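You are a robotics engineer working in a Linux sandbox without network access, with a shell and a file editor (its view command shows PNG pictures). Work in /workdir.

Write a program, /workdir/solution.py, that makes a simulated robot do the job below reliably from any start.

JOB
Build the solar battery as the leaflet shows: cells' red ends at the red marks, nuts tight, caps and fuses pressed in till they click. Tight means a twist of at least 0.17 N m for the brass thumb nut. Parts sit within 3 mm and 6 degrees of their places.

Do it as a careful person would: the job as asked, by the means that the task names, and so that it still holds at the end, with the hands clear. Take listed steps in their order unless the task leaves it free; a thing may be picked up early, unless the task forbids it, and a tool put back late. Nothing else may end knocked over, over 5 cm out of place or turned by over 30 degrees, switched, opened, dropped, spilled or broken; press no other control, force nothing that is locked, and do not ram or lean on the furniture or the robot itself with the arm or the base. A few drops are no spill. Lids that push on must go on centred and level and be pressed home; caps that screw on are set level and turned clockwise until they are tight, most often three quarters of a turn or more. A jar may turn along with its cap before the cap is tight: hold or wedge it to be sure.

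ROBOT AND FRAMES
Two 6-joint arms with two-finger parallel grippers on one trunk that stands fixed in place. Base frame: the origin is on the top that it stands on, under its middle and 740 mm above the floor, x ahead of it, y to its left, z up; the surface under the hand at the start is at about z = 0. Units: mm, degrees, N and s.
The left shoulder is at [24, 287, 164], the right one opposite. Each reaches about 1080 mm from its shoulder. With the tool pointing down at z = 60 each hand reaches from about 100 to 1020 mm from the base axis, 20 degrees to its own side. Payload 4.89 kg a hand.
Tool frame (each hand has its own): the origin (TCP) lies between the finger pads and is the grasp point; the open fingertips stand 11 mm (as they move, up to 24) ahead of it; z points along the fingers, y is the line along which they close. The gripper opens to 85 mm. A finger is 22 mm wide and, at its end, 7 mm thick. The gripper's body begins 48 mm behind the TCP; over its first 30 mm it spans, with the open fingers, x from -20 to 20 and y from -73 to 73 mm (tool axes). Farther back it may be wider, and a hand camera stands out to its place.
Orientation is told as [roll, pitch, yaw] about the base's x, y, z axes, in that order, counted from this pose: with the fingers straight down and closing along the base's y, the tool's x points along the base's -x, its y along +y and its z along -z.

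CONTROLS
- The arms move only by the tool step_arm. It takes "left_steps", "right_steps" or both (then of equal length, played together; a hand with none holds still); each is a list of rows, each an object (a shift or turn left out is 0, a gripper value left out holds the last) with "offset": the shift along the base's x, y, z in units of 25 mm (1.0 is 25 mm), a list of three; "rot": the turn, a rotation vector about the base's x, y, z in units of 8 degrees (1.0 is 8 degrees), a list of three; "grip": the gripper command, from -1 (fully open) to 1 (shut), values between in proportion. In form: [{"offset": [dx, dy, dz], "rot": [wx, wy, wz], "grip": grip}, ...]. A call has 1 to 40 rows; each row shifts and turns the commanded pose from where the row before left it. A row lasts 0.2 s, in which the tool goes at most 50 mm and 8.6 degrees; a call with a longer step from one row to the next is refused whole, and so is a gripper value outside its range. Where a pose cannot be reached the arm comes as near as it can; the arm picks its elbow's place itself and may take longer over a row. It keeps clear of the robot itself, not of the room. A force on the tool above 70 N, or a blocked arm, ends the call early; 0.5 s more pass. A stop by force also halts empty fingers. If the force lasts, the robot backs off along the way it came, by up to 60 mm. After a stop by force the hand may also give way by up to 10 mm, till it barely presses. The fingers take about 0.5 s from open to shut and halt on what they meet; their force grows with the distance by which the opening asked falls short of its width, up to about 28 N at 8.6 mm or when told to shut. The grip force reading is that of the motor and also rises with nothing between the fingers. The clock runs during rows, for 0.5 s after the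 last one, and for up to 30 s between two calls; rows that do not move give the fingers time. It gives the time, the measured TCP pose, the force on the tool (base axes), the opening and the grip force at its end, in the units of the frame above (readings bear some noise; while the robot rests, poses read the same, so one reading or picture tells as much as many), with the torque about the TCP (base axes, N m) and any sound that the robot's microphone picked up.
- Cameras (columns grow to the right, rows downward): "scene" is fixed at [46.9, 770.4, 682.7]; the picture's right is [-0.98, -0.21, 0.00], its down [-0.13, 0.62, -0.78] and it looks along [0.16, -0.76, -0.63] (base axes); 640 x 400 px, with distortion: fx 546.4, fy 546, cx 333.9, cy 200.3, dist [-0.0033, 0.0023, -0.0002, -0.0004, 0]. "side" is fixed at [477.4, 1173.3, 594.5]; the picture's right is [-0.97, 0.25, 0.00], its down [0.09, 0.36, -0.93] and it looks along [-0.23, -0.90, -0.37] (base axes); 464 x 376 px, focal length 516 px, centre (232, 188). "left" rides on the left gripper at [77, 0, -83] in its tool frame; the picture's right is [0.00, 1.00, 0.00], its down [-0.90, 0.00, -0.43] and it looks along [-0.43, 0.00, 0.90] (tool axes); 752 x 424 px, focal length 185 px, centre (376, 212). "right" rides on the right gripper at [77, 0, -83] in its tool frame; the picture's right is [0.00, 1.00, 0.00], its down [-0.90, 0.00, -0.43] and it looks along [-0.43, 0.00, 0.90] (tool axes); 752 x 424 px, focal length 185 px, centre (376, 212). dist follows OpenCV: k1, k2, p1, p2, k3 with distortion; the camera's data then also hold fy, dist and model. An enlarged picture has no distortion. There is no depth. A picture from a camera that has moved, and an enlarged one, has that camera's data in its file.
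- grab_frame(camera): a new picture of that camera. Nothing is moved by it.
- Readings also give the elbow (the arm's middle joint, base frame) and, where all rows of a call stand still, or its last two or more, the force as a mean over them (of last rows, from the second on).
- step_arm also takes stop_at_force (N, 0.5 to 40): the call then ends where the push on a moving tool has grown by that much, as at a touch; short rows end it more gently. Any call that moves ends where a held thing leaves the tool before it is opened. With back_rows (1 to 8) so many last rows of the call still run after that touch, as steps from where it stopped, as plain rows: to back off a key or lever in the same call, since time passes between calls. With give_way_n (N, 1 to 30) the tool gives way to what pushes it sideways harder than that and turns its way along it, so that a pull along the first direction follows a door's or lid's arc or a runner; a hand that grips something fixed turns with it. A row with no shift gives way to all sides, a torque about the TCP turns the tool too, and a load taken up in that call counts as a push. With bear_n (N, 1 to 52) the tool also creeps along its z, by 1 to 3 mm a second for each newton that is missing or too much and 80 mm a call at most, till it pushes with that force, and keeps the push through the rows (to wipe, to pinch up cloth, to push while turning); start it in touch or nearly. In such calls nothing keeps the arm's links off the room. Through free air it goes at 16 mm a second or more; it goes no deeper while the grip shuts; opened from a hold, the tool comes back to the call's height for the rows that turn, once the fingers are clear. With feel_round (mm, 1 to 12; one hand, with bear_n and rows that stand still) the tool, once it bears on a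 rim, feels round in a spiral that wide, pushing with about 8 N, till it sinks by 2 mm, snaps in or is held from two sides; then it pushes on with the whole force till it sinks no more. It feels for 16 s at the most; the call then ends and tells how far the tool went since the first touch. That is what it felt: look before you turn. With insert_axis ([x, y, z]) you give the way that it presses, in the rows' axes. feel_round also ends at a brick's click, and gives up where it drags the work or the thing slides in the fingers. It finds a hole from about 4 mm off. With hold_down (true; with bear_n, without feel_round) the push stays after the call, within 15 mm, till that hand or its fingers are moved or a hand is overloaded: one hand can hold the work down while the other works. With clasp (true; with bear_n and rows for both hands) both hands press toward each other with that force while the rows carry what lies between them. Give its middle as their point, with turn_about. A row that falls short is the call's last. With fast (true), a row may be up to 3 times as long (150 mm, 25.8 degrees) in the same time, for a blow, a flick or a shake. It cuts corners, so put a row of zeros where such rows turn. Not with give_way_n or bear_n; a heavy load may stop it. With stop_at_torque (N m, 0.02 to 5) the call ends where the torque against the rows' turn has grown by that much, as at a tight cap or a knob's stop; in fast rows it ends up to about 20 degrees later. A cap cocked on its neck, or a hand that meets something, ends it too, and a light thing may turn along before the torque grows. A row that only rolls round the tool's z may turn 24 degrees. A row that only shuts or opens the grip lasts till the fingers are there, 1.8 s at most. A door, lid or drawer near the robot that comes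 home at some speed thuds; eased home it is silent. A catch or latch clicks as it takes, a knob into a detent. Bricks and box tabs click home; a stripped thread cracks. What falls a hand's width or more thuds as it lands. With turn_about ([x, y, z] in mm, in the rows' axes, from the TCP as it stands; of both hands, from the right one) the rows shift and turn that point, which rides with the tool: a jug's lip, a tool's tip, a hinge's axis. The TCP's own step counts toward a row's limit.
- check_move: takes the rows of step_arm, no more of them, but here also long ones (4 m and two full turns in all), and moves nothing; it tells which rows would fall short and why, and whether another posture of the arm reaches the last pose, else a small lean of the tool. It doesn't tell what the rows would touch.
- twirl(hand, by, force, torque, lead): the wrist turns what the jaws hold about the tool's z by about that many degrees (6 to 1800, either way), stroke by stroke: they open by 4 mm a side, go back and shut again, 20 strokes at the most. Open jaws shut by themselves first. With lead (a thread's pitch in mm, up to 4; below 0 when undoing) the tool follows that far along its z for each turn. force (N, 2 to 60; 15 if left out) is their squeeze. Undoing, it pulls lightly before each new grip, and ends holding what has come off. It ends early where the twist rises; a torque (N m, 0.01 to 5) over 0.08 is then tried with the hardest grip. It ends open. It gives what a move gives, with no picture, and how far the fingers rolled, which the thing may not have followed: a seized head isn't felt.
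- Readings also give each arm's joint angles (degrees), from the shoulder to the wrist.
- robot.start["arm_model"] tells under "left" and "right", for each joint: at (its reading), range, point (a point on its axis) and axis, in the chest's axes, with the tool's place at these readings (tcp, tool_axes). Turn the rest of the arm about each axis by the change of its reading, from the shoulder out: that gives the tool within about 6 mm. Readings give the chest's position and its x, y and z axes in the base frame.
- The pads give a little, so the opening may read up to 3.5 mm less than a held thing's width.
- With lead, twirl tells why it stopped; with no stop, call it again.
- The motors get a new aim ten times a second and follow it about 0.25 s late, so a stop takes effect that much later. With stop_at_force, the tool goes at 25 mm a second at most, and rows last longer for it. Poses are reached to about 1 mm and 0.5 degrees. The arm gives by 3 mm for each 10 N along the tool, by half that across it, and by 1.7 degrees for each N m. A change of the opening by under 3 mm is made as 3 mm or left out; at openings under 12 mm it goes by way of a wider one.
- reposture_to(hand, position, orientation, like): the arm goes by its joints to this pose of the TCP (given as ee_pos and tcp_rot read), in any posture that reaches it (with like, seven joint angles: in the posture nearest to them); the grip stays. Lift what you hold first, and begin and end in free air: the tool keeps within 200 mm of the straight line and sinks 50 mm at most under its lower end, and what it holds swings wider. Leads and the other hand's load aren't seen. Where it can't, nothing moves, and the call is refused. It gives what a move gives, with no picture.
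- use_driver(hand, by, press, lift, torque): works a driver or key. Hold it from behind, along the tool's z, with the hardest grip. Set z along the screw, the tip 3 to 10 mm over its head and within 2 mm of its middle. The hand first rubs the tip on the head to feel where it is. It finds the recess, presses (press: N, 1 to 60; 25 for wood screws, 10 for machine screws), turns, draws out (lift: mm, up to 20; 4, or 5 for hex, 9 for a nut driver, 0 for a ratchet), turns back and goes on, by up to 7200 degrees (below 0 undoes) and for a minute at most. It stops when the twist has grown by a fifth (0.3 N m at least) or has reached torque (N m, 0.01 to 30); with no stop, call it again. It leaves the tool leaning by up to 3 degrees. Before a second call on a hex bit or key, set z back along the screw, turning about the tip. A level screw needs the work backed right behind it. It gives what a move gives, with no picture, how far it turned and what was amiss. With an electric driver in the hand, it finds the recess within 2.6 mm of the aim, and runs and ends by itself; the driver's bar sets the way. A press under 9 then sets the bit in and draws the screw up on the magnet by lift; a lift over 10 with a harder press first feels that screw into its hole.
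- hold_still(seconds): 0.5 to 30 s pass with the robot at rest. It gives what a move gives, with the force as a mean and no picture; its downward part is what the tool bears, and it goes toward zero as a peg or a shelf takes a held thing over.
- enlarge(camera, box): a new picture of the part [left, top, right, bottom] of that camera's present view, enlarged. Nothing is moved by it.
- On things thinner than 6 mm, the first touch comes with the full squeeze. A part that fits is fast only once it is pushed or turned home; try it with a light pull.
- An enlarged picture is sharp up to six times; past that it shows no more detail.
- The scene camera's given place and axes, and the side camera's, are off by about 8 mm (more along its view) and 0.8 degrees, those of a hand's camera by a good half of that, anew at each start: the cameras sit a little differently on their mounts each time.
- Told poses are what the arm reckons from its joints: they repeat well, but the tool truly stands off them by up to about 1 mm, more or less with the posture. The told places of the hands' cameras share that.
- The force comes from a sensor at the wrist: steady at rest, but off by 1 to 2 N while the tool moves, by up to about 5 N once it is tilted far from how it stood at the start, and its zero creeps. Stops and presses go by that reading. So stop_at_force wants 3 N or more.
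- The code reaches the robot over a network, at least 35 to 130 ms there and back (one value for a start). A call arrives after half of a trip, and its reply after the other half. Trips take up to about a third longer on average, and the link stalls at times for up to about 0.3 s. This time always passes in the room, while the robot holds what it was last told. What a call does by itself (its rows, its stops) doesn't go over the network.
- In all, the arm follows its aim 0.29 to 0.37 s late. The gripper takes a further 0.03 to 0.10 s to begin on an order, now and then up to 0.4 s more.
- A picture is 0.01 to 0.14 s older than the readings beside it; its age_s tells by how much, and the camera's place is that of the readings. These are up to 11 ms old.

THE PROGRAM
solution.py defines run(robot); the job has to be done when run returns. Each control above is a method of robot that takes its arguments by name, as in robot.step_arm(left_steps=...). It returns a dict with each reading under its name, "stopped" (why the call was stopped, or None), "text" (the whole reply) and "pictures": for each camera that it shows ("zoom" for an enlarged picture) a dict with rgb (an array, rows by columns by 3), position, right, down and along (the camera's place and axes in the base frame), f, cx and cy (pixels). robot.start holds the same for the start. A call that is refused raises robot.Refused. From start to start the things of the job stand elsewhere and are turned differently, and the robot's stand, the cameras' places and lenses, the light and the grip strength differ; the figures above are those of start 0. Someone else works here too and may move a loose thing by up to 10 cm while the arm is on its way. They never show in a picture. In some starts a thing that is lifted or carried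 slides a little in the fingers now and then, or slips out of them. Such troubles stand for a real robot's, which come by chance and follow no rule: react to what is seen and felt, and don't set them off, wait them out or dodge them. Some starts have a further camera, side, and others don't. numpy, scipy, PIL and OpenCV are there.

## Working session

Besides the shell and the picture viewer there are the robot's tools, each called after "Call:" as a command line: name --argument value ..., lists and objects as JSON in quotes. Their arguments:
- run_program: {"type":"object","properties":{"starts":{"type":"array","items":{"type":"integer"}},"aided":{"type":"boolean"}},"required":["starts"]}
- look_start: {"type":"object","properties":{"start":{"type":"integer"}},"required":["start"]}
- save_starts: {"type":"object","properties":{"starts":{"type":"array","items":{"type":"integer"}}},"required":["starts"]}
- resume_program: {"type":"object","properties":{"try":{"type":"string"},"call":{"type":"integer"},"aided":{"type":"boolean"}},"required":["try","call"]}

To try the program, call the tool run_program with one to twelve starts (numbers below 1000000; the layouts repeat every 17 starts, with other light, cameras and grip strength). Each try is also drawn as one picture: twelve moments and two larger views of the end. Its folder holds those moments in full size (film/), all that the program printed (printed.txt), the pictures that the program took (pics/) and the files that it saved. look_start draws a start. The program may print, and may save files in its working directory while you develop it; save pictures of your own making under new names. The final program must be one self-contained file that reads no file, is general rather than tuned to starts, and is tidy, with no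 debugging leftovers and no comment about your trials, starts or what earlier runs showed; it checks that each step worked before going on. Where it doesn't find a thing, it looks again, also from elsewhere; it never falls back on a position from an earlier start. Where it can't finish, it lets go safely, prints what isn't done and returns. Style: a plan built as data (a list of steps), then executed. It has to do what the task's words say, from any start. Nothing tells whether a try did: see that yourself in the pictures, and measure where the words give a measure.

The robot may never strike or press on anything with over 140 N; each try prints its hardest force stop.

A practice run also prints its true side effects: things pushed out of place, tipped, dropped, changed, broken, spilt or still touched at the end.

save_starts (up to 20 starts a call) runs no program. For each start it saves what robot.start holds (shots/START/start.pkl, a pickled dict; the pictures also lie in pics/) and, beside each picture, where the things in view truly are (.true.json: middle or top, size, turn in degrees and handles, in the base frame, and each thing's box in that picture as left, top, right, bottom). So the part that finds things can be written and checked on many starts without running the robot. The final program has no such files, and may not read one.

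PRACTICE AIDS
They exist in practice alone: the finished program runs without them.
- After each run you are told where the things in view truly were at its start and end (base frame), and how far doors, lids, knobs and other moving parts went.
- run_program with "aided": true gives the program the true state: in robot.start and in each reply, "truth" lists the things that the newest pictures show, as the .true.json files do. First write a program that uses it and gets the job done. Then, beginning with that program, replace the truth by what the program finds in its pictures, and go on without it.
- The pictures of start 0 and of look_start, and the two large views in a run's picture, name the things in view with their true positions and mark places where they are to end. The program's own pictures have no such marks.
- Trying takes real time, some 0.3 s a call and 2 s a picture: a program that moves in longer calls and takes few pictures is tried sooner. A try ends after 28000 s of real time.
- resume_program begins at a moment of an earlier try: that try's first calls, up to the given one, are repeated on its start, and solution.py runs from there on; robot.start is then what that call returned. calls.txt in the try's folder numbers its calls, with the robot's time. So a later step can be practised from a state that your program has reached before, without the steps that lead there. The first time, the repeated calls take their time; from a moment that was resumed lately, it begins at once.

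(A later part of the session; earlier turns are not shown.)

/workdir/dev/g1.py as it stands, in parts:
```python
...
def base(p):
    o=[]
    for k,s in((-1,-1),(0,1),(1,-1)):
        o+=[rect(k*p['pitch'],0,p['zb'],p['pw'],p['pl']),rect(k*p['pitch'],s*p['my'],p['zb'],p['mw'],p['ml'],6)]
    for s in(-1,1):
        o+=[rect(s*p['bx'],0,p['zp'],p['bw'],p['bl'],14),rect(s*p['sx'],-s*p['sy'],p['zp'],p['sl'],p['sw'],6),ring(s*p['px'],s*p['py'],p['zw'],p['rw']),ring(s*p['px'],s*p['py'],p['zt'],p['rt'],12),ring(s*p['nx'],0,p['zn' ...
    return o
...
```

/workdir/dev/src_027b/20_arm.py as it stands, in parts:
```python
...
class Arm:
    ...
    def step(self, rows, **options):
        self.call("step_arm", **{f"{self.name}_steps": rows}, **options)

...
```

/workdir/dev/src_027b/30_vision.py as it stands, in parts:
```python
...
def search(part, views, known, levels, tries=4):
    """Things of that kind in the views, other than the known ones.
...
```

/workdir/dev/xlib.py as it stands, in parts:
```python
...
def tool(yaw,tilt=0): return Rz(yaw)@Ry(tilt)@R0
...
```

```bash
cd /workdir/dev; sed -n 416,440p ../runs/027_start159/trace.txt | cut -c1-230; echo; python3 - <<'E'
import re,glob,numpy as np
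# heights at release for nuts, all runs
for d in sorted(glob.glob('/workdir/runs/02[2367]_*')):
    L=open(d+'/trace.txt').read().split('\n'); step=''; out=[]; tool=None; last=None
    for l in L:
        if '== ' in l: step=l.split('== ')[1]
        m=re.search(r'line_up base.*tool \[(.*?)\]',l)
        if m and step.startswith('nut'): tool=eval(m[1]); hs=[]
        elif tool is not None and 'step_' in l:
            p=eval(re.search(r'\[(-?[\d.]+,-?[\d.]+,-?[\d.]+)\]',l)[1])
            if "'stop_at_force': 4" in l: hs.append(f'{p[2]-tool[2]:.1f}')
            elif 'bear_n' in l: hs.append(f'b{p[2]-tool[2]:.1f}')
            w=float(re.search(r' w ([\d.]+)',l)[1])
            if w>26 and hs: out.append('/'.join(hs)); tool=None
    if out: print(d[-12:],*out)
E
```

```text
[c525 v109]      l step_ 20 {'stop_at_force': 8} [228.1,391.4,59.] [0.2,-15.1,162.5] F [0.3,0.2,-0.1] w 39.10
[c527 v110]      l step_ 5 {'stop_at_force': 6} [228.2,392.8,38.4] [4.9,-14.4,157.] F [0.,0.5,0.1] w 39.10
[c528 v110]      l step_ 1  [228.3,392.9,38.6] [4.9,-14.4,157.] F [-0.2,1.3,1.2] w 22.30
[c528 v110]   picked thumb nut(231.5,389.0,9.3 t5 y-22 q0.78) w 22.30
[c529 v110]      l step_ 2  [228.1,392.7,68.6] [4.9,-14.4,157.] F [-0.1,0.1,-1.1] w 22.30
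[c531 v110]      r step_ 12  [168.1,-730.6,270.7] [0.2,-0.2,-47.5] F [0.3,0.,-0.5] w 84.90
[c533 v110]      l step_ 40 {'stop_at_force': 10} [489.8,-68.6,75.3] [-3.4,-7.1,-6.4] F [0.,0.7,-0.5] w 22.30
[c534 v110]      l step_ 20 {'stop_at_force': 10} [277.3,-129.,156.5] [-0.2,-14.8,-62.1] F [-0.5,0.2,-0.4] w 22.30
[c535 v111]   line_up base [-0.3,-0.3,-0.2,0.,0.1,-0.1] 0.73 inhand [1.2,0.2,0.5,-0.1,-0.1,0.] 0.77 tool [277.2,-130.2,129.3]
[c536 v111]      l step_ 3 {'stop_at_force': 10} [277.6,-129.8,143.5] [-0.2,-14.8,-62.1] F [-0.2,-0.4,-0.7] w 22.30
[c537 v111]      l step_ 1  [277.6,-129.7,143.5] [-0.2,-14.8,-62.1] F [-0.1,-0.4,-0.5] w 22.30
[c538 v111]      l step_ 10 {'stop_at_force': 4} [277.7,-129.4,138.] [-0.2,-14.8,-62.1] F [-0.1,-0.2,0.7] w 22.30 stopped in row 7 (left hand): FORCE; the commanded pose now lies on the row's line, as far along as the tool got
[c539 v111]      l step_ 1  [277.6,-129.4,141.9] [-0.2,-14.8,-62.1] F [-0.5,-0.3,-0.3] w 22.30
[c540 v111]      l step_ 1  [277.6,-130.,156.4] [-0.2,-14.8,-62.1] F [-1.,0.3,-1.1] w 22.30
[c542 v111]      l step_ 37 {'stop_at_force': 10} [277.5,-130.1,157.4] [0.3,-14.9,-62.7] F [-0.4,0.2,-1.5] w 22.30
[c543 v112]   line_up base [0.1,0.2,0.1,-0.,0.,0.] 0.72 inhand [-0.,0.1,0.1,-0.1,0.1,0.] 0.79 tool [277.2,-130.,129.6]
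[c544 v112]      l step_ 3 {'stop_at_force': 10} [277.6,-129.4,143.3] [0.3,-14.9,-62.7] F [-0.4,0.2,-0.6] w 22.30
[c545 v112]      l step_ 1  [277.7,-129.3,143.1] [-0.3,-15.2,-62.5] F [-0.3,0.4,-0.1] w 22.30
[c546 v112]      l step_ 10 {'stop_at_force': 4} [277.7,-129.4,138.1] [-0.3,-15.3,-62.5] F [0.,-0.7,0.4] w 22.30 stopped in row 7 (left hand): FORCE; the commanded pose now lies on the row's line, as far along as the tool got
[c547 v112]      l step_ 1  [277.6,-129.4,141.7] [-0.3,-15.2,-62.5] F [0.,-0.4,-0.7] w 22.30
[c548 v112]      l step_ 1  [277.9,-130.7,143.8] [-0.2,-14.8,-62.1] F [-0.3,0.5,-0.8] w 22.30
[c549 v112]      l step_ 10 {'stop_at_force': 4} [277.7,-130.4,137.8] [-0.2,-14.8,-62.] F [-0.3,-0.3,0.] w 22.30 stopped in row 7 (left hand): FORCE; the commanded pose now lies on the row's line, as far along as the tool got
[c550 v112]      l step_ 10 {'bear_n': 15, 'give_way_n': 3} [278.6,-131.6,136.6] [0.1,-15.1,-62.1] F [0.9,-0.2,14.1] w 22.30
[c551 v112]      l step_ 1  [278.6,-131.6,136.5] [0.1,-15.1,-62.1] F [-0.5,0.3,-0.3] w 28.50
[c552 v112]      l step_ 2  [278.,-130.1,162.5] [0.3,-14.6,-62.2] F [-0.1,0.,-1.] w 28.50

022_start101 5.9/b5.8 5.9/b5.8 5.7/b5.3 5.9/b5.8 9.4/9.3/9.4/9.4/9.1/9.3/8.3/b5.3 6.0/b5.5
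022_start102 5.6/b2.1 6.0/b5.9 6.6/b6.5 9.1/9.7/6.7/b6.6 6.5/b6.4 5.7/b5.3
022_start105 6.2/b5.3 4.9/b4.6 8.3/b5.2 5.2/b3.4 6.1/b5.8 6.8/b5.6
022_start107 4.8/b3.4 8.2/b5.0 6.4/b5.9 5.7/b4.7 6.4/b6.1 7.8/b6.8
022_start109 5.8/b5.7 8.1/b4.8 6.5/b6.5 6.4/b6.1 5.5/b5.3 5.9/b5.5
022_start113 6.1/b6.0 10.2/-84.3 6.7/b6.4 6.6/b6.5 6.2/b5.7 7.1/b5.4 10.4/10.8/10.6/10.5/10.6/10.5/10.6/10.3/10.5/10.5/10.8/10.6/10.3/9.4/6.6/b6.3
022_start116 7.0/b6.7 5.9/b5.8 8.3/b4.2 6.1/b5.7
023_start120 6.1/b4.7 10.2/10.3/10.5/6.6/b5.9 5.8/b5.4 8.1/b4.0 6.2/b6.1 5.9/b3.3
023_start121 6.2/b4.5 -2.1 6.8/b3.5 5.1/b3.6 5.8/b4.8 5.7/b5.6
023_start123 6.4/b6.2 10.4/10.1/9.6/8.9/6.5/b6.1 6.0/b5.8 8.0/b3.9 5.6/b5.3 8.3/b7.7
023_start124 5.6/b5.5 6.3/b6.3 6.1/b6.0 6.2/b6.1 5.6/b5.5 7.9/b5.7
023_start125 6.6/b6.1 5.6/b5.4 5.5/b4.4 6.2/b6.2 6.3/b5.3 6.0/b5.9
023_start127 9.3/8.8/9.7/6.1/b6.0 6.2/b6.1 5.3/b5.2 5.6/b4.9 5.5/b3.9 5.7/b5.6
023_start128 6.5/b5.7 5.6/b5.5 8.6/8.9/6.5/b5.7 5.4/b4.5 5.3/b5.1 5.5/b5.4
023_start129 6.0/b5.6 5.9/b3.9 6.0/b5.2 5.7/b2.6 5.9/b5.8 6.3/b5.2
023_start131 6.8/b6.4 5.4/b5.3 6.4/b5.9 7.9/b6.1 5.9/b5.9 6.4/b6.4
023_start132 6.3/b6.1 6.7/b5.7 6.0/b5.9 6.3/b5.9 5.6/b5.5 5.9/b5.8
023_start134 5.6/b4.3 6.3/b5.9 6.3/b4.9 -1.3 5.9/b5.8 6.2/b6.0
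026_start135 5.9/b5.8
026_start136 6.8/b6.3
026_start139 6.1/b5.6
026_start143 5.8/b5.7
027_start149 7.0/b6.6 6.5/b5.3 6.7/b6.6 5.4/b5.2 6.4/b6.1 5.8/b4.9
027_start150 5.6/b3.2 6.1/b6.0 6.3/b6.1 6.0/b4.5 7.7/b2.6 5.8/b3.7
027_start151 6.0/b5.9 6.6/b5.8 5.3/b5.3 5.8/b5.8 5.9/b5.8 6.4/b6.1
027_start152 4.9/b3.7 6.4/b6.0 5.6/b4.6 6.3/b4.7 8.3/b4.9 6.5/b6.4
027_start153 6.7/b6.6 6.3/b6.1 6.5/b6.4 5.7/b5.6 5.8/b5.4 7.8/b4.0
027_start154 6.6/b5.4 6.2/b5.8 6.4/b5.3 6.3/b4.8 6.0/b4.7 7.6/b4.3
027_start155 5.4/b4.0 5.5/b4.1 5.4/b5.3 6.0/b5.8 6.3/b3.5 6.6/b6.5
027_start156 6.1/b6.0 5.6/b5.5 6.5/b6.3 6.2/b6.2 6.0/b5.8 6.4/b5.6
027_start157 6.1/b5.9 6.3/b6.0 10.1/10.2/10.2/10.0/9.2/9.9/10.2/10.1/10.1/9.8/9.5/6.2/b6.1 6.2/b6.1 6.9/b6.2 5.7/b5.1
027_start158 5.9/b5.0 6.8/b6.7 5.7/b4.3 5.7/b5.6 6.1/b2.7 6.2/b5.9
027_start159 6.4/b3.9 6.0/b4.7 5.7/b3.7 6.0/b4.3 6.1/b6.0 8.5/8.2/b7.0
```

```bash
cd /workdir; wc -l dev/src/*.py; cat dev/src/45_fallen.py
```

```text
    75 dev/src/00_head.py
   207 dev/src/10_parts.py
   190 dev/src/20_arm.py
   590 dev/src/30_vision.py
   423 dev/src/40_room.py
   103 dev/src/45_fallen.py
   210 dev/src/50_bench.py
   335 dev/src/60_job.py
  2133 total
# ---------------------------------------------------------------- finding a part that lies askew

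class Remainder:
    """A view in which what the known things hide, or account for, counts neither for nor against a colour."""

    def __init__(self, view, known):
        self.view, self.eye, self.project, self.contains = view, view.eye, view.project, view.contains
        pixels = 4.0 * np.moveaxis(np.mgrid[:view.size[1] // 4, :view.size[0] // 4][::-1], 0, -1)
        rays, tones = view.rays(pixels), view.tones(view.sample(pixels))
        hits = first_hits(known + [view.hand], view.eye, rays.reshape(-1, 3))
        depth, _, _, colour = (each.reshape(pixels.shape[:2]) for each in hits)
        height, explained = np.rint(np.minimum(depth, 9999) * rays[..., 2]), np.zeros_like(depth)
        for number in np.unique(colour[colour >= COLOUR_NUMBER["grey"]]):
            expected = np.float32(cv2.dilate(np.uint8(colour == number), np.ones((3, 3))))
            top = cv2.erode(np.uint8((colour == number) & (height == np.median(height[colour == number]))), np.ones((3, 3))) > 0
            if top.any():
                expected[top] = np.interp(abs(tones[top, 2] - np.median(tones[top, 2])), (0.05, 0.15), (1, 0))
            explained = np.maximum(explained, expected * likeness(tones, number))
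        self.layers = np.float32(np.dstack([depth, explained]))

    def likeness_at(self, points, colour):
        layers = cv2.remap(self.layers, np.float32(self.project(points) / 4), None, cv2.INTER_NEAREST,
                           borderMode=cv2.BORDER_REPLICATE)
        shown = 0.3 + self.view.likeness_at(points, colour) * (0.7 - 0.47 * layers[..., 1])
        return np.where(self.contains(self.project(points)) & (norm(points - self.eye) < layers[..., 0] + 3), shown, 0.5)


class Hunt:
    """A search for a part that may lie at any angle, also on other things, within reach of a point."""
    ROUNDS = ((150, 16), (110, 14), (80, 12), (50, 10), (30, 8), (25, 7), (20, 6), (16, 5), (16, 4), (16, 3), (16, 2), (16, 2))
    BROOD = 12

    def __init__(self, part, views, known, point, reach):
        self.part, self.views, self.known = part, views, known
        self.chance, self.remainders = np.random.default_rng(SEED), [Remainder(view, known) for view in views]
        self.relief = Relief(known, point - reach - 150, point + reach + 150, 2, (0, 4))
        self.rim = edge_points(Thing(part, np.eye(4)))[::5]
        places = point * [1, 1, 0] + self.chance.uniform((-reach, -reach, 0), (reach, reach, 130), (300, 300, 3))
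        self.places = {}
        for colour in skin(part):
            worth = sum(each.likeness_at(places, colour) for each in self.remainders)
            self.places[colour] = places.reshape(-1, 3)[np.argsort(-worth.ravel())[:300]]

    def scatter(self, up, askew, count=1000):
        """Poses with that axis up, or more or less so, that put each of the part's colours where the views show it."""
        batches = []
        for colour, (points, _) in skin(self.part).items():
            angles = self.chance.normal(0, 22 * askew, (count, 3))
            angles[:, 2] = self.chance.uniform(0, 360, count)
            poses = np.tile(resting(self.part, up), (count, 1, 1))
            poses[:, :3, :3] = Rotation.from_euler("xyz", angles, degrees=True).as_matrix() @ poses[:, :3, :3]
            spots = (poses[:, :3, :3] @ self.chance.choice(points, count)[..., None])[..., 0]
            poses[:, :3, 3] = self.chance.choice(self.places[colour], count) - spots
            batches.append(poses)
        return np.vstack(batches)

    def rate(self, poses, askew):
        """Sets the poses down on what is under them, with some play if they are askew, and gives their merits."""
        points = apply_each(poses, self.rim)
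        exact, rough = self.relief.headroom(points).min(-1)
        poses[:, 2, 3] -= np.minimum(points[..., 2].min(1) + 1, np.maximum(rough - 12, 0)) if askew else exact
        return colour_merit(self.part, poses, self.remainders)[0]

    def ranked(self, poses, merit):
        """The poses, the best first; the best at each place counts double, so that no place crowds out the others."""
        order = np.argsort(-merit)
        places = apply_each(poses[order], self.part.centre[None])[:, 0] // (2 * self.part.radius)
        leads = np.isin(np.arange(len(order)), np.unique(places, axis=0, return_index=True)[1])
        return poses[order[np.argsort(-merit[order] * (1 + leads))]]

    def shaken(self, poses, size, askew):
        """The poses, each turned by about that many degrees and shifted to match."""
        steps = self.chance.normal(0, size, (len(poses), 6)) * np.r_[[0.1 + self.part.radius / 100] * 3, askew, askew, 1]
        return nudged(self.part, poses, steps * (self.chance.random(steps.shape) < 0.6))

    def best_poses(self, up, askew):
        """The best few poses that scattered ones lead to, in rounds of ever smaller steps by ever fewer of them."""
        poses = self.scatter(up, askew)
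        merit = self.rate(poses, askew)
        for count, size in self.ROUNDS:
            parents = self.ranked(poses, merit)[:count]
            poses = np.vstack([parents, self.shaken(np.tile(parents, (self.BROOD, 1, 1)), size, askew)])
            merit = self.rate(poses, askew)
            best = count * merit.reshape(-1, count).argmax(0) + np.arange(count)
            poses, merit = poses[best], merit[best]
        return distinct(self.part, self.ranked(poses, merit)[:np.sum(merit > 0)])[:5]

    def fitted(self, frame, askew):
        thing = Thing(self.part, frame)
        views = best_views(inner_points(thing), self.views, self.known)
        fit([thing], views, self.known, (6, 6, 6, 12, 12, 12) if askew else (6, 6, 2, 0.5, 0.5, 12), (3 + self.part.radius / 12, 4, 2.5, 2, 1.5, 1))
        gap = np.clip(self.relief.headroom(edge_points(thing))[0].min(), 0, 10)
        doubt(thing, self.remainders, self.known, [max(thing.corners[:, 2].min() - gap, 0)])
        return thing

    def finds(self):
        """The things that the search comes up with, fitted to the views' edges; the best are shaken and fitted again."""
        things = [self.fitted(each, askew) for up in self.part.rests for askew in (0, 1) for each in self.best_poses(up, askew)]
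        for count, size in ((4, 16), (3, 12), (2, 8)) if things else ():
            best = distinct(self.part, [thing.pose for thing in sorted(things, key=standing, reverse=True)])[:count]
            things += [self.fitted(each, 1) for each in self.shaken(np.array(best * 4), size, 1)]
        return [thing for thing in things if thing.weight > 20]
```

```bash
cd /workdir; cat dev/src/50_bench.py
```

```text
# ---------------------------------------------------------------- knowing where things are

class Bench:
    """The arms and all that is known of the table; moves the cameras about to keep that knowledge fresh."""
    SURVEYS = ((0, 0), (120, 15), (-120, -15), (60, 30))
    BEARINGS = (((-5, -12), (22, 12)), ((25, -15), (42, 15)))

    def __init__(self, robot):
        self.arms = [Arm(robot, "left"), Arm(robot, "right")]
        self.room = Room(robot, self.arms)
        self.span = (self.arms[1].pose[1, 3] - 100, min(self.arms[0].pose[1, 3] + 300, 680))
        self.base, self.table, self.surveys = None, None, 0
        self.loose, self.mounted = [], {}

    @property
    def assembly(self):
        return [self.base, *self.mounted.values()] if self.base else []

    def parts(self, *without):
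        return [thing for thing in self.assembly + self.loose if thing not in without]

    def surroundings(self, *without):
        return Surroundings(self.room, self.parts(*without) + (self.table.fixtures if self.table else []))

    def travel(self, arm, tool, opening=None, parking=False):
        """Takes the empty hand up, and then over everything to the pose or to the clear height above it."""
        around = self.surroundings()
        risen, above = around.lifted(np.array([arm.aim, tool]))
        way = around.lifted(self.room.way(arm, risen, above))
        self.set_out(arm, [risen, *way, tool], parking)
        arm.move(way, opening=opening)

    def set_out(self, arm, tools, parking=False):
        """Raises the hand to the first of the poses, and makes sure that the arm can go on through the others."""
        if tools[0][2, 3] > arm.aim[2, 3] + 1 and not arm.follow(tools[:1], 20) and arm.reply["stopped"]:
            raise Trouble(f"the {arm.name} hand is caught")
        if not parking:
            self.make_way(arm, tools)
        if not arm.reaches(tools[1:]):
            arm.shunned.append((tools[-1], np.inf))
            raise Trouble(f"the {arm.name} hand can't get there")

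    def make_way(self, arm, tools):
        """Has the other arm stand aside for these poses of the arm."""
        other, stand = self.room.other(arm), self.room.stand_for(arm, tools)
        if not other.is_at(stand):
            self.travel(other, stand, parking=True)

    def sweep(self):
        """Pictures of the whole table; each sweep takes them from other places than the one before."""
        offset, yaw = self.SURVEYS[self.surveys % len(self.SURVEYS)]
        self.surveys += 1
        count = int(np.ceil((self.span[1] - self.span[0]) / 250)) + 1
        stations = np.clip(np.linspace(*self.span, count) + offset, *self.span)
        views = []
        for arm in self.arms:
            mine = sorted((y for y in stations if (y - np.median(stations)) * arm.side > -10), key=lambda y: -arm.side * y)
            shots = [(shift(x, y, 335) @ turn(Z, yaw) @ turn(Y, tilt) @ TOOL_DOWN, edges)
                     for y in mine for x, tilt, edges in ((340, 10, (20, 310)), (440, 0, (270, 590)))]
            taken = []
            for tool, edges in shots:
                if np.isfinite(self.room.strain(arm, tool[None])[0]):
                    self.travel(arm, tool, opening=85)
                    taken.append(arm.picture([(x, tool[1, 3] + y, 0) for x in edges for y in (-215, 215)], 0))
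            if arm.table_colour is None:
                arm.table_colour = table_colour([view.rgb for view in taken])
            views += taken
        return views

    def survey(self):
        """Finds the base and all loose parts afresh."""
        views = self.sweep()
        self.find_base(views)
        for arm in self.arms[::-1]:
            if not arm.calibrated:
                self.table = Table(views)
                self.calibrate(arm)
        self.table.refresh(views)
        self.loose = identify(FAMILIES, views, self.assembly, self.on_table)

    def on_table(self, view, pixel):
        """The level on which a part seen at that pixel would lie; none beyond where parts can be."""
        point = view.on_level(pixel, 10)
        within = 40 < point[0] < self.table.back - 3 and abs(point[1] - self.base.centre[1]) < 620
        return {self.table.level(point)} if within else ()

    def on_base(self, thing):
        return (abs(apply(inverse(self.base.pose), thing.centre)) < BASE.corners.max(0))[:2].all()

    def find_base(self, views):
        """Finds the base, with what is mounted on it, wherever it stands in the views."""
        solids = [dataclasses.replace(solid, colour="any", centre=apply(step.seat, solid.centre))
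                  for step in self.mounted for solid in step.part.solids]
        built = Part("battery", BASE.solids + solids, BASE.spots) if solids else BASE
        groups = [[view for view in views if view.arm is arm] for arm in self.arms] + [[view] for view in views]
        found = [thing for group in groups for thing in search(built, group, [], lambda *_: (-6, 4))]
        if not found:
            raise Trouble("the base is not to be seen")
        self.base = self.base or Thing(BASE, np.eye(4))
        self.place_base(max(found, key=standing).pose)
        self.room.mind(self.assembly)

    def place_base(self, frame):
        """Takes the base, with what is mounted on it, to stand level on the table where a fit has put its top."""
        level = shift(*apply(frame, 84 * Z)[:2]) @ turn(Z, np.degrees(np.arctan2(frame[1, 0], frame[0, 0])))
        change, self.base.pose = level @ inverse(self.base.pose), level
        for thing in self.mounted.values():
            thing.pose = change @ thing.pose

    def calibrate(self, arm):
        """Looks at the base from six sides to learn how the camera sits on the hand."""
        around, plates = self.surroundings(), self.base.centre * [1, 1, 0] + 84 * Z
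        tools = around.lifted(np.array([arm.viewpoint(plates, height, yaw, 8, aside) for yaw in range(0, 360, 30)
                                        for height in (150, 270) for aside in (-25, 0, 25)]))
        tools = tools[self.room.strain(arm, tools) < 0.6]
        traits = np.c_[tools[:, :3, 3] / 100, 1.5 * tools[:, :2, 0]]
        chosen = [0]
        while len(chosen) < min(6, len(tools)):
            chosen.append(norm(traits[:, None] - traits[chosen]).min(1).argmax())
        if len(chosen) > 1:
            views = []
            for tool in sorted(tools[chosen], key=lambda each: arm.posture(each[None])[0][0, 3]):
                self.travel(arm, tool)
                views.append(arm.picture(self.base.corners, 5))
            arm.calibrated = calibrate(arm, views, self.base)
            if not arm.calibrated and self.surveys < 3:
                raise Trouble("the base has been moved")

    def look(self, thing, margin, handy=None, like=None):
        """Two pictures of the thing from places that see it unhindered.

        handy: the arm that had best take them. like: a tool pose to stay near to.
        """
        around, others = self.surroundings(), self.parts(thing)
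        height = max(240 - thing.centre[2], 150, 1.7 * thing.part.radius, 1.9 * margin)
        options = []
        for arm, bearings in itertools.product(self.arms, self.BEARINGS):
            extra = 3 * (handy not in (arm, None)) + bearings[0][0] / 15
            if any(option[0] < extra + 1.5 for option in options):
                continue
            for yaw, tilt in itertools.product(range(0, 360, 30), (0, 20, -20)):
                tools = around.lifted(np.array([arm.viewpoint(thing.centre, height, yaw, *each, tilt) for each in bearings]))
                cost = self.room.strain(arm, tools).sum() + abs(tilt) / 30 + (tools[:, 2, 3].mean() - thing.centre[2]) / 100
                if np.isfinite(cost):
                    rolls = arm.posture(np.array([tools[1], arm.aim if like is None else like]))[0][:, 3]
                    cost += np.ptp(rolls) / 200 + 4 * sum(hidden(inner_points(thing), arm, tool, others) for tool in tools)
                    options.append((cost + extra, arm, tools))
        if not options:
            raise Trouble(f"no camera gets near the {thing.part.name}")
        _, arm, tools = min(options, key=lambda option: option[0])
        views = []
        for tool in tools:
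            self.travel(arm, tool, opening=85)
            views.append(arm.picture(thing.corners, margin))
        return views

    def inspect(self, thing, handy=None, like=None):
        """Looks closely at where a loose thing was seen, and round about if it has gone; gives it as it lies now."""
        families = [family for family in FAMILIES if thing.part in family]
        raised = {bottom for bottom in [thing.corners[:, 2].min()] if bottom > 14}

        def levels(view, pixel):
            near = norm(view.on_level(pixel, thing.centre[2]) - thing.centre) < thing.part.radius + margin
            return raised | {self.table.level(view.on_level(pixel, 10))} if near else ()

        for margin in (18, 130, 18):
            views = self.look(thing, margin, handy, like)
            self.loose = [other for other in self.loose if other is not thing]
            found = identify(families, views, self.parts(), levels, 12)
            unmoved = Thing(thing.part, thing.pose)
            fit([unmoved], views, self.parts(), (3, 3, 3, 4, 4, 4), (4, 2.5, 1.5, 1))
            doubt(unmoved, views, self.parts(), raised | {self.table.level(thing.centre)})
            if all(standing(unmoved) > 1.15 * standing(each) for each in found if overlap(each, unmoved)):
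                found = [each for each in found if not overlap(each, unmoved)] + [unmoved]
            found = [each for each in found if each.support > SURE + 2 / each.part.radius
                     and not any(overlap(each, other) for other in self.loose)]
            self.loose += found
            alike = [each for each in found if each.part is thing.part]
            if alike:
                thing = max(alike, key=standing)
                if margin < 100:
                    return thing
            elif margin > 100:
                break
        raise Trouble(f"the {thing.part.name} is not where it was")

    def follow_base(self, views, *others):
        """Fits the base and what is mounted on it to the views."""
        others = self.loose + [thing for thing in others if thing not in self.loose]
        before = self.base.pose
        self.place_base(before)
        found = fit(self.assembly, views, others, (3, 3, 0.4, 0.1, 0.1, 2))
        if not found:
            self.place_base(before)
        return found

    def seat(self, step):
        """The step's seat, on the studs as they really stand."""
        seat = self.base.pose @ step.seat
        studs = [(apply(self.base.pose @ other.seat, stud), apply(thing.pose, stud))
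                 for other, thing in self.mounted.items() if other.part is CELL for stud in ((0, 33, 85), (0, -33, 85))]
        studs += [(apply(self.base.pose, post),) * 2 for post in ((104, 33, 94), (-104, -33, 94))]
        studs = np.array([each for each in studs if norm((each[0] - seat[:3, 3])[:2]) < 30])
        if not len(studs):
            return seat
        drawn, real = studs[:, 0] * [1, 1, 0], studs[:, 1] * [1, 1, 0]
        twist = np.degrees(np.cross(unit(drawn[0] - drawn[-1]), unit(real[0] - real[-1])))
        return moved(seat, np.r_[np.mean(real - drawn, 0), twist])
```

```bash
cd /workdir; cat dev/src/60_job.py
```

```text
# ---------------------------------------------------------------- doing the job

class Job(Bench):
    """Carries out the steps of the plan."""
    ATTEMPTS = 14
    TIGHT = 0.25
    LOWEST_CARRY = 30

    def __init__(self, robot):
        super().__init__(robot)
        self.held, self.floor = None, self.LOWEST_CARRY

    @property
    def clicked(self):
        """Whether a click has been heard since the last part was picked up."""
        return any(arm.clicked for arm in self.arms)

    def install(self, step):
        """Tries until the step's part sits in its seat; tells whether it does."""
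        self.floor = self.LOWEST_CARRY
        for _ in range(self.ATTEMPTS):
            try:
                if self.attempt(step):
                    return True
            except Exception as trouble:
                print(f"{step.label}: {trouble}")
        return False

    def attempt(self, step):
        """Takes a part to the step's seat or, if it lies badly for that, to a better place; tells whether it is mounted."""
        fallen = self.put_back()
        if fallen:
            self.seek(step, fallen)
        if not any(thing.part is step.part for thing in self.loose):
            self.survey()
        candidates = [thing for thing in self.loose if thing.part is step.part]
        if not candidates:
            raise Trouble(f"no {step.part.name} is to be seen")
        thing = max(candidates, key=lambda each: each.support - each.tilt / 300 + self.on_base(each)
                    - norm(each.centre - self.base.centre) / 700)
        self.room.mind(self.assembly + [Thing(step.part, self.seat(step))])
        rough = self.surroundings(thing).to_seat(thing, self.seat(step), self.arms)
        expected = thing.centre
        thing = self.inspect(thing, rough.arm, thing.pose @ rough.grip) if rough else self.inspect(thing)
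        if norm((thing.centre - expected)[:2]) > 25 and self.table.level(expected):
            self.loose = []
            raise Trouble(f"the {thing.part.name} has been moved, and maybe its tray")
        error = self.misfit(step, thing)
        if norm(error[:2]) < 2.5 and error[2] < step.let_go and norm(error[3:]) < 6:
            return self.complete(step, thing, rough.arm if rough else self.arms[0])
        carry = self.choose(step, thing)
        if carry is None:
            self.drag(thing)
            return False
        self.pick(thing, carry)
        if carry.staged:
            self.set_down(carry.target)
            return False
        self.insert(step, thing, carry)
        return self.complete(step, thing, carry.arm)

    def choose(self, step, thing):
        """A carry to the seat or else one to the table that leads on to the seat; None if no grip reaches the thing."""
        around, seat = self.surroundings(thing), self.seat(step)
        direct = around.to_seat(thing, seat, self.arms)
        if direct and direct.cost < 5:
            return direct
        options = [(direct.cost - 4, direct)] if direct else []
        spots = self.table.free_spots(thing, self.parts(thing), seat[:3, 3])
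        as_it_lies = shift(*-thing.centre[:2], -thing.corners[:, 2].min()) @ thing.pose
        for rest in [resting(thing.part, up) for up in thing.part.rests[:2]] + [as_it_lies]:
            if rest is as_it_lies and options:
                break
            for carry in around.to_table(thing, rest, spots)[:5]:
                placed = Thing(thing.part, carry.target)
                onward = around.to_seat(placed, seat, self.arms)
                if onward or rest is as_it_lies or placed.rest < thing.rest:
                    options.append((carry.cost / 2 + (onward.cost if onward else 20), carry))
        return min(options, key=lambda option: option[0])[1] if options else None

    def drag(self, thing):
        """Draws a thing out of a tight spot with shut fingers bearing on its top."""
        way = self.surroundings(thing).to_open(thing)
        if way is None:
            thing.support -= 0.2
            raise Trouble(f"the {thing.part.name} can't be reached")
        arm, tool, move = way
        self.travel(arm, tool, opening=0)
        self.descend(arm, shift(z=8) @ tool, 6)
        arm.lower(shift(z=-4) @ tool, 4, 1.5)
        arm.shunned.append((tool, 1.5))
        arm.bear(7, 1)
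        arm.bear(7, norm(move) / 15, move)
        thing.pose = shift(*move) @ thing.pose

    def pick(self, thing, carry):
        arm = carry.arm
        self.travel(arm, thing.pose @ carry.grip, opening=carry.opening)
        tool = thing.pose @ carry.grip
        clear = 15 + thing.corners[:, 2].max() - tip_height(tool, carry.opening)
        self.descend(arm, shift(z=clear) @ tool, 8)
        view, others = arm.picture(thing.corners), self.parts(thing)
        if hidden(inner_points(thing), arm, arm.pose, others + [view.hand]) < 0.4:
            if not fit([thing], [view], others, (2, 2, 0.2, 0.5, 0.5, 2), (2.5, 1.5), view.frame[:3, :3]):
                raise Trouble(f"the {thing.part.name} has been moved")
        tool = thing.pose @ carry.grip
        self.descend(arm, tool, 6, slack=2)
        arm.grip(0)
        slip = step_between(inverse(carry.grip), inverse(arm.pose) @ thing.pose)
        carry.grip = inverse(moved(inverse(carry.grip), slip * [1, 0, 1, 0, 1, 0]))
        if not -3.5 < arm.width - carry.width < 2.5:
            arm.shunned.append((tool, 1.5))
            arm.grip(carry.opening)
            raise Trouble(f"the jaws didn't get hold of the {thing.part.name}")
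        self.held = (thing, carry, thing.pose)
        self.track_load()
        for each in self.arms:
            each.clicked = False

    def track_load(self):
        """Takes the held thing to be where the hand has it now."""
        thing, carry, _ = self.held
        thing.pose = carry.arm.pose @ inverse(carry.grip)
        carry.arm.load = apply(inverse(carry.arm.pose), edge_points(thing)[::3])

    def descend(self, arm, tool, force, slack=0.0):
        """Goes down to a pose where nothing should be in the way."""
        if tool[2, 3] < arm.aim[2, 3] and arm.lower(tool, force, 5) and arm.pose[2, 3] - tool[2, 3] > slack:
            arm.shunned.append((tool, 1.5))
            raise Trouble(f"the {arm.name} hand met something on its way down")

    def carry_to(self, target):
        """Takes the held thing to a pose or just above it: by a low way, unless something unseen has been met on one."""
        thing, carry, _ = self.held
        arm, around, tool = carry.arm, self.surroundings(thing), target @ carry.grip
        self.track_load()
        way = around.low_way(arm, tool, self.floor, self.table.back)
        self.set_out(arm, [*way, tool])
        arrived = arm.follow(way[1:], 30, stop_at_force=10)
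        self.track_load()
        if not arrived:
            self.floor = around.top
            raise Trouble(f"the {arm.name} hand met something on its way")
        if not carry.holds:
            raise Trouble(f"the {thing.part.name} slipped out")

    def release(self):
        _, carry, _ = self.held
        self.track_load()
        carry.arm.grip(carry.width + Surroundings.RELEASE)
        self.held, carry.arm.load = None, NO_LOAD

    def set_down(self, target):
        _, carry, _ = self.held
        self.carry_to(target)
        carry.arm.lower(shift(z=12) @ target @ carry.grip, 8, 5)
        carry.arm.lower(shift(z=-3) @ target @ carry.grip, 4, 1.5)
        self.release()

    def put_back(self):
        """Empties the hand, if it can by putting what it holds back where it came from; else gives the thing that it lost."""
        if not self.held:
            return None
        thing, carry, origin = self.held
        with contextlib.suppress(Trouble):
            if carry.holds:
                return self.set_down(origin)
        with contextlib.suppress(Trouble):
            if carry.holds:
                carry.arm.lower(shift(z=-thing.corners[:, 2].min()) @ carry.arm.aim, 6, 5)
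        self.release()
        return thing

    def seek(self, step, thing):
        """Looks for a fallen part in its seat and round where it fell; failing that, calls for a fresh survey."""
        fall = self.surroundings(thing).close_up(thing.centre).headroom(edge_points(thing))[0].min()
        thing.pose = shift(z=-fall) @ thing.pose
        with contextlib.suppress(Trouble):
            if norm(self.misfit(step, thing)[:2]) < 20:
                self.check(step, thing)
        try:
            self.inspect(thing)
        except Trouble:
            self.loose = []

    def line_up(self, step, thing, carry):
        """Looks at the held part over its seat; gives the tool's pose that would seat it."""
        arm, spin = carry.arm, pose(rotation=(inverse(self.seat(step)) @ carry.target)[:3, :3])
        above = shift(z=step.entry + Surroundings.CLEARANCE + step.aside / 7)
        places = [above @ shift(*side * step.aside * (carry.target @ carry.grip)[:3, 1]) @ carry.target for side in (1, -1)]
        self.carry_to(min(places, key=lambda each: self.room.strain(arm, (each @ carry.grip)[None])[0]))
        seated = Thing(thing.part, carry.target)
        view = arm.picture(np.vstack([seated.corners, thing.corners]), 45 if thing.part.radius < 100 else 5)
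        if not self.follow_base([view], thing):
            self.loose = []
            raise Trouble("the base has been moved")
        firm, slid = Thing(thing.part, thing.pose), Thing(thing.part, thing.pose)
        fit([firm], [view], self.parts(thing), (0.4, 0.2, 0.25, 0.2, 0.4, 0.2), (1.5, 1, 1), arm.pose[:3, :3])
        fit([slid], [view], self.parts(thing), (2, 0.2, 2, 0.3, 5, 0.3), (5, 3, 1.5, 1), arm.pose[:3, :3])
        best = slid if slid.support > firm.support + 0.12 else firm
        thing.pose, thing.support = best.pose, best.support
        if best.support < LIKELY:
            raise Trouble(f"the {thing.part.name} has slid in the fingers")
        carry.grip = inverse(thing.pose) @ arm.pose
        carry.target = self.seat(step) @ spin
        if step.aside:
            self.carry_to(above @ carry.target)
        return carry.target @ carry.grip

    def insert(self, step, thing, carry):
        """Puts the held part into its seat, feeling round for it if need be, and lets go."""
        arm, weight = carry.arm, 8 if thing.part is CELL else 4
        hops = [radius * np.array([np.cos(spin), np.sin(spin)]) for radius, count in ((0, 1), (0.9, 6), (1.8, 9))
                for spin in np.linspace(0, 2 * np.pi, count, endpoint=False)]
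        heights = []
        for some in (hops[:1], hops + hops[:1]):
            tool = self.line_up(step, thing, carry)
            self.descend(arm, shift(z=step.entry + 4) @ tool, 10, slack=4)
            for hop in some:
                arm.move([shift(*hop, step.entry + 4) @ tool], pace=8)
                arm.lower(shift(*hop, -1) @ tool, weight, 1.5)
                heights.append(arm.pose[2, 3] - tool[2, 3])
                rim = np.median(heights)
                if 1.5 < heights[-1] < max((step.entry + step.let_go) / 2, step.entry - 4, rim - 2.5):
                    arm.bear(15, 2, give_way_n=3)
                if arm.pose[2, 3] - tool[2, 3] < step.let_go + np.clip(rim - step.entry - 0.5, 0, 3):
                    return self.release()
                arm.move([shift(z=4) @ arm.pose])
                if arm.reading("ft_force")[2] < -weight - 4:
                    return self.release()
        raise Trouble(f"the {thing.part.name} doesn't go in")

    def complete(self, step, thing, arm):
        """Tightens or presses the part as the step asks, and checks that it sits."""
        for _ in range(3):
            firm = {"tighten": self.tighten, "press": self.press}.get(step.finish, lambda *_: True)(step, thing, arm)
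            error = self.check(step, thing, arm)
            if norm(error[:2]) > 2.5 or norm(error[3:]) > 10:
                break
            if firm and abs(error[2]) < 2 and norm(error[3:]) < 5:
                self.loose.remove(thing)
                self.mounted[step] = thing
                return True
            if not step.finish:
                self.press(step, thing, arm)
        raise Trouble(f"the {thing.part.name} doesn't sit right")

    def nearest_seat(self, step, thing):
        """The step's seat, turned as the thing is if its symmetry allows."""
        spins = self.seat(step) @ turns_of(step.part)
        return spins[np.argmax(spins[:, :3, 0] @ thing.pose[:3, 0])]

    def misfit(self, step, thing):
        """The shift and turn by which the thing is off its seat."""
        return step_between(self.nearest_seat(step, thing), thing.pose) * [1, 1, 1, 1, 1, thing.part.symmetry < ROUND]

    def check(self, step, thing, arm=None):
        """Looks at a part that should be in its seat; gives how far it is from there."""
        views = self.look(thing, 45 if thing.part.radius < 100 else 5, arm)
        self.follow_base(views)
        others, seat = self.parts(thing), self.nearest_seat(step, thing)
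        best = Thing(thing.part, seat)
        fit([best], views, others, (0.6, 0.6, 0.4, 0.05, 0.05, 1), (2, 1.5, 1))
        raised = [Thing(thing.part, shift(z=share * step.entry) @ seat) for share in (0.3, 0.65, 1)]
        for each in raised:
            fit([each], views, others, (3, 3, 3, 4, 4, 4))
        best = max([best] + [each for each in raised if each.support > best.support + 0.1], key=standing)
        if best.support < (LIKELY if step.finish else SURE):
            raise Trouble(f"the {thing.part.name} isn't in its seat")
        thing.pose, thing.support = best.pose, best.support
        return self.misfit(step, thing)

    def stand_over(self, point, arm, opening, turning):
        """Brings a hand to just above a point; gives the arm and its pose with the fingertips at the point.

        turning: the hand must be upright and free to roll.
        """
        around = self.surroundings()
        tools = pokes(point, opening, (0,) if turning else (0, -15, 15))
        options = []
        for each in self.arms:
            costs = around.arm_cost(each, tools)
            rolls = each.posture(np.vstack([tools, each.aim[None]]))[0][:, 3]
            blocked = np.mean(np.isinf(costs[abs(rolls[:-1]) < 160])) * turning
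            costs = costs + leans(tools) / 15 + abs(rolls[:-1] - rolls[-1]) / 200 + 2 * (each is not arm) + 20 * blocked
            options.append((costs.min(), each, tools[costs.argmin()]))
        cost, arm, tool = min(options, key=lambda option: option[0])
        if np.isinf(cost):
            raise Trouble("no hand can get there")
        self.travel(arm, tool, opening=opening)
        if turning:
            self.make_way(arm, tools)
        return arm, tool

    def press(self, step, thing, arm):
        """Presses the part down with shut fingers; tells whether it has clicked."""
        if not self.clicked:
            arm, tool = self.stand_over(self.seat(step)[:3, 3] * [1, 1, 0] + thing.corners[:, 2].max() * Z, arm, 0, False)
            arm.lower(shift(z=-step.entry) @ tool, 5)
            for force in (30, 52) if step.finish else (15,):
                if not self.clicked:
                    arm.bear(force, 2.5)
            arm.move([shift(z=15) @ tool], pace=10)
        return self.clicked

    def tighten(self, step, thing, arm):
        """Runs the nut down its stud, with the fingertips staying above the busbar; tells whether it has come tight."""
        lowest = self.seat(step)[:3, 3] + 11.5 * Z
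        spare = max(thing.corners[:, 2].max() - 6.5 - lowest[2], 0)
        arm, tool = self.stand_over(lowest, arm, 34, True)
        self.descend(arm, shift(z=spare) @ tool, 6, slack=2)
        for _ in range(4):
            if arm.twirl(self.TIGHT, lead=float(np.clip(spare / 3, 0.1, 1))):
                return True
            spare, roll = max(spare - 2.7, 0), step_between(np.eye(4), inverse(tool) @ arm.pose)[5]
            arm.move([shift(z=spare) @ tool @ turn(Z, roll)])
        return False

    def withdraw(self):
        """Empties the hands and takes them up and away from the work."""
        with contextlib.suppress(Trouble):
            self.put_back()
        for arm in self.arms:
            if not any(arm.is_at(stand) for stand in self.room.stands[arm]):
                with contextlib.suppress(Trouble):
                    self.travel(arm, self.room.stands[arm][0], parking=True)


def run(robot):
    job = Job(robot)
    remaining = list(PLAN)
    while remaining and job.install(remaining[0]):
        remaining.pop(0)
    job.withdraw()
    print("Not done: " + ", ".join(step.label for step in remaining) if remaining else "The battery is built.")
```

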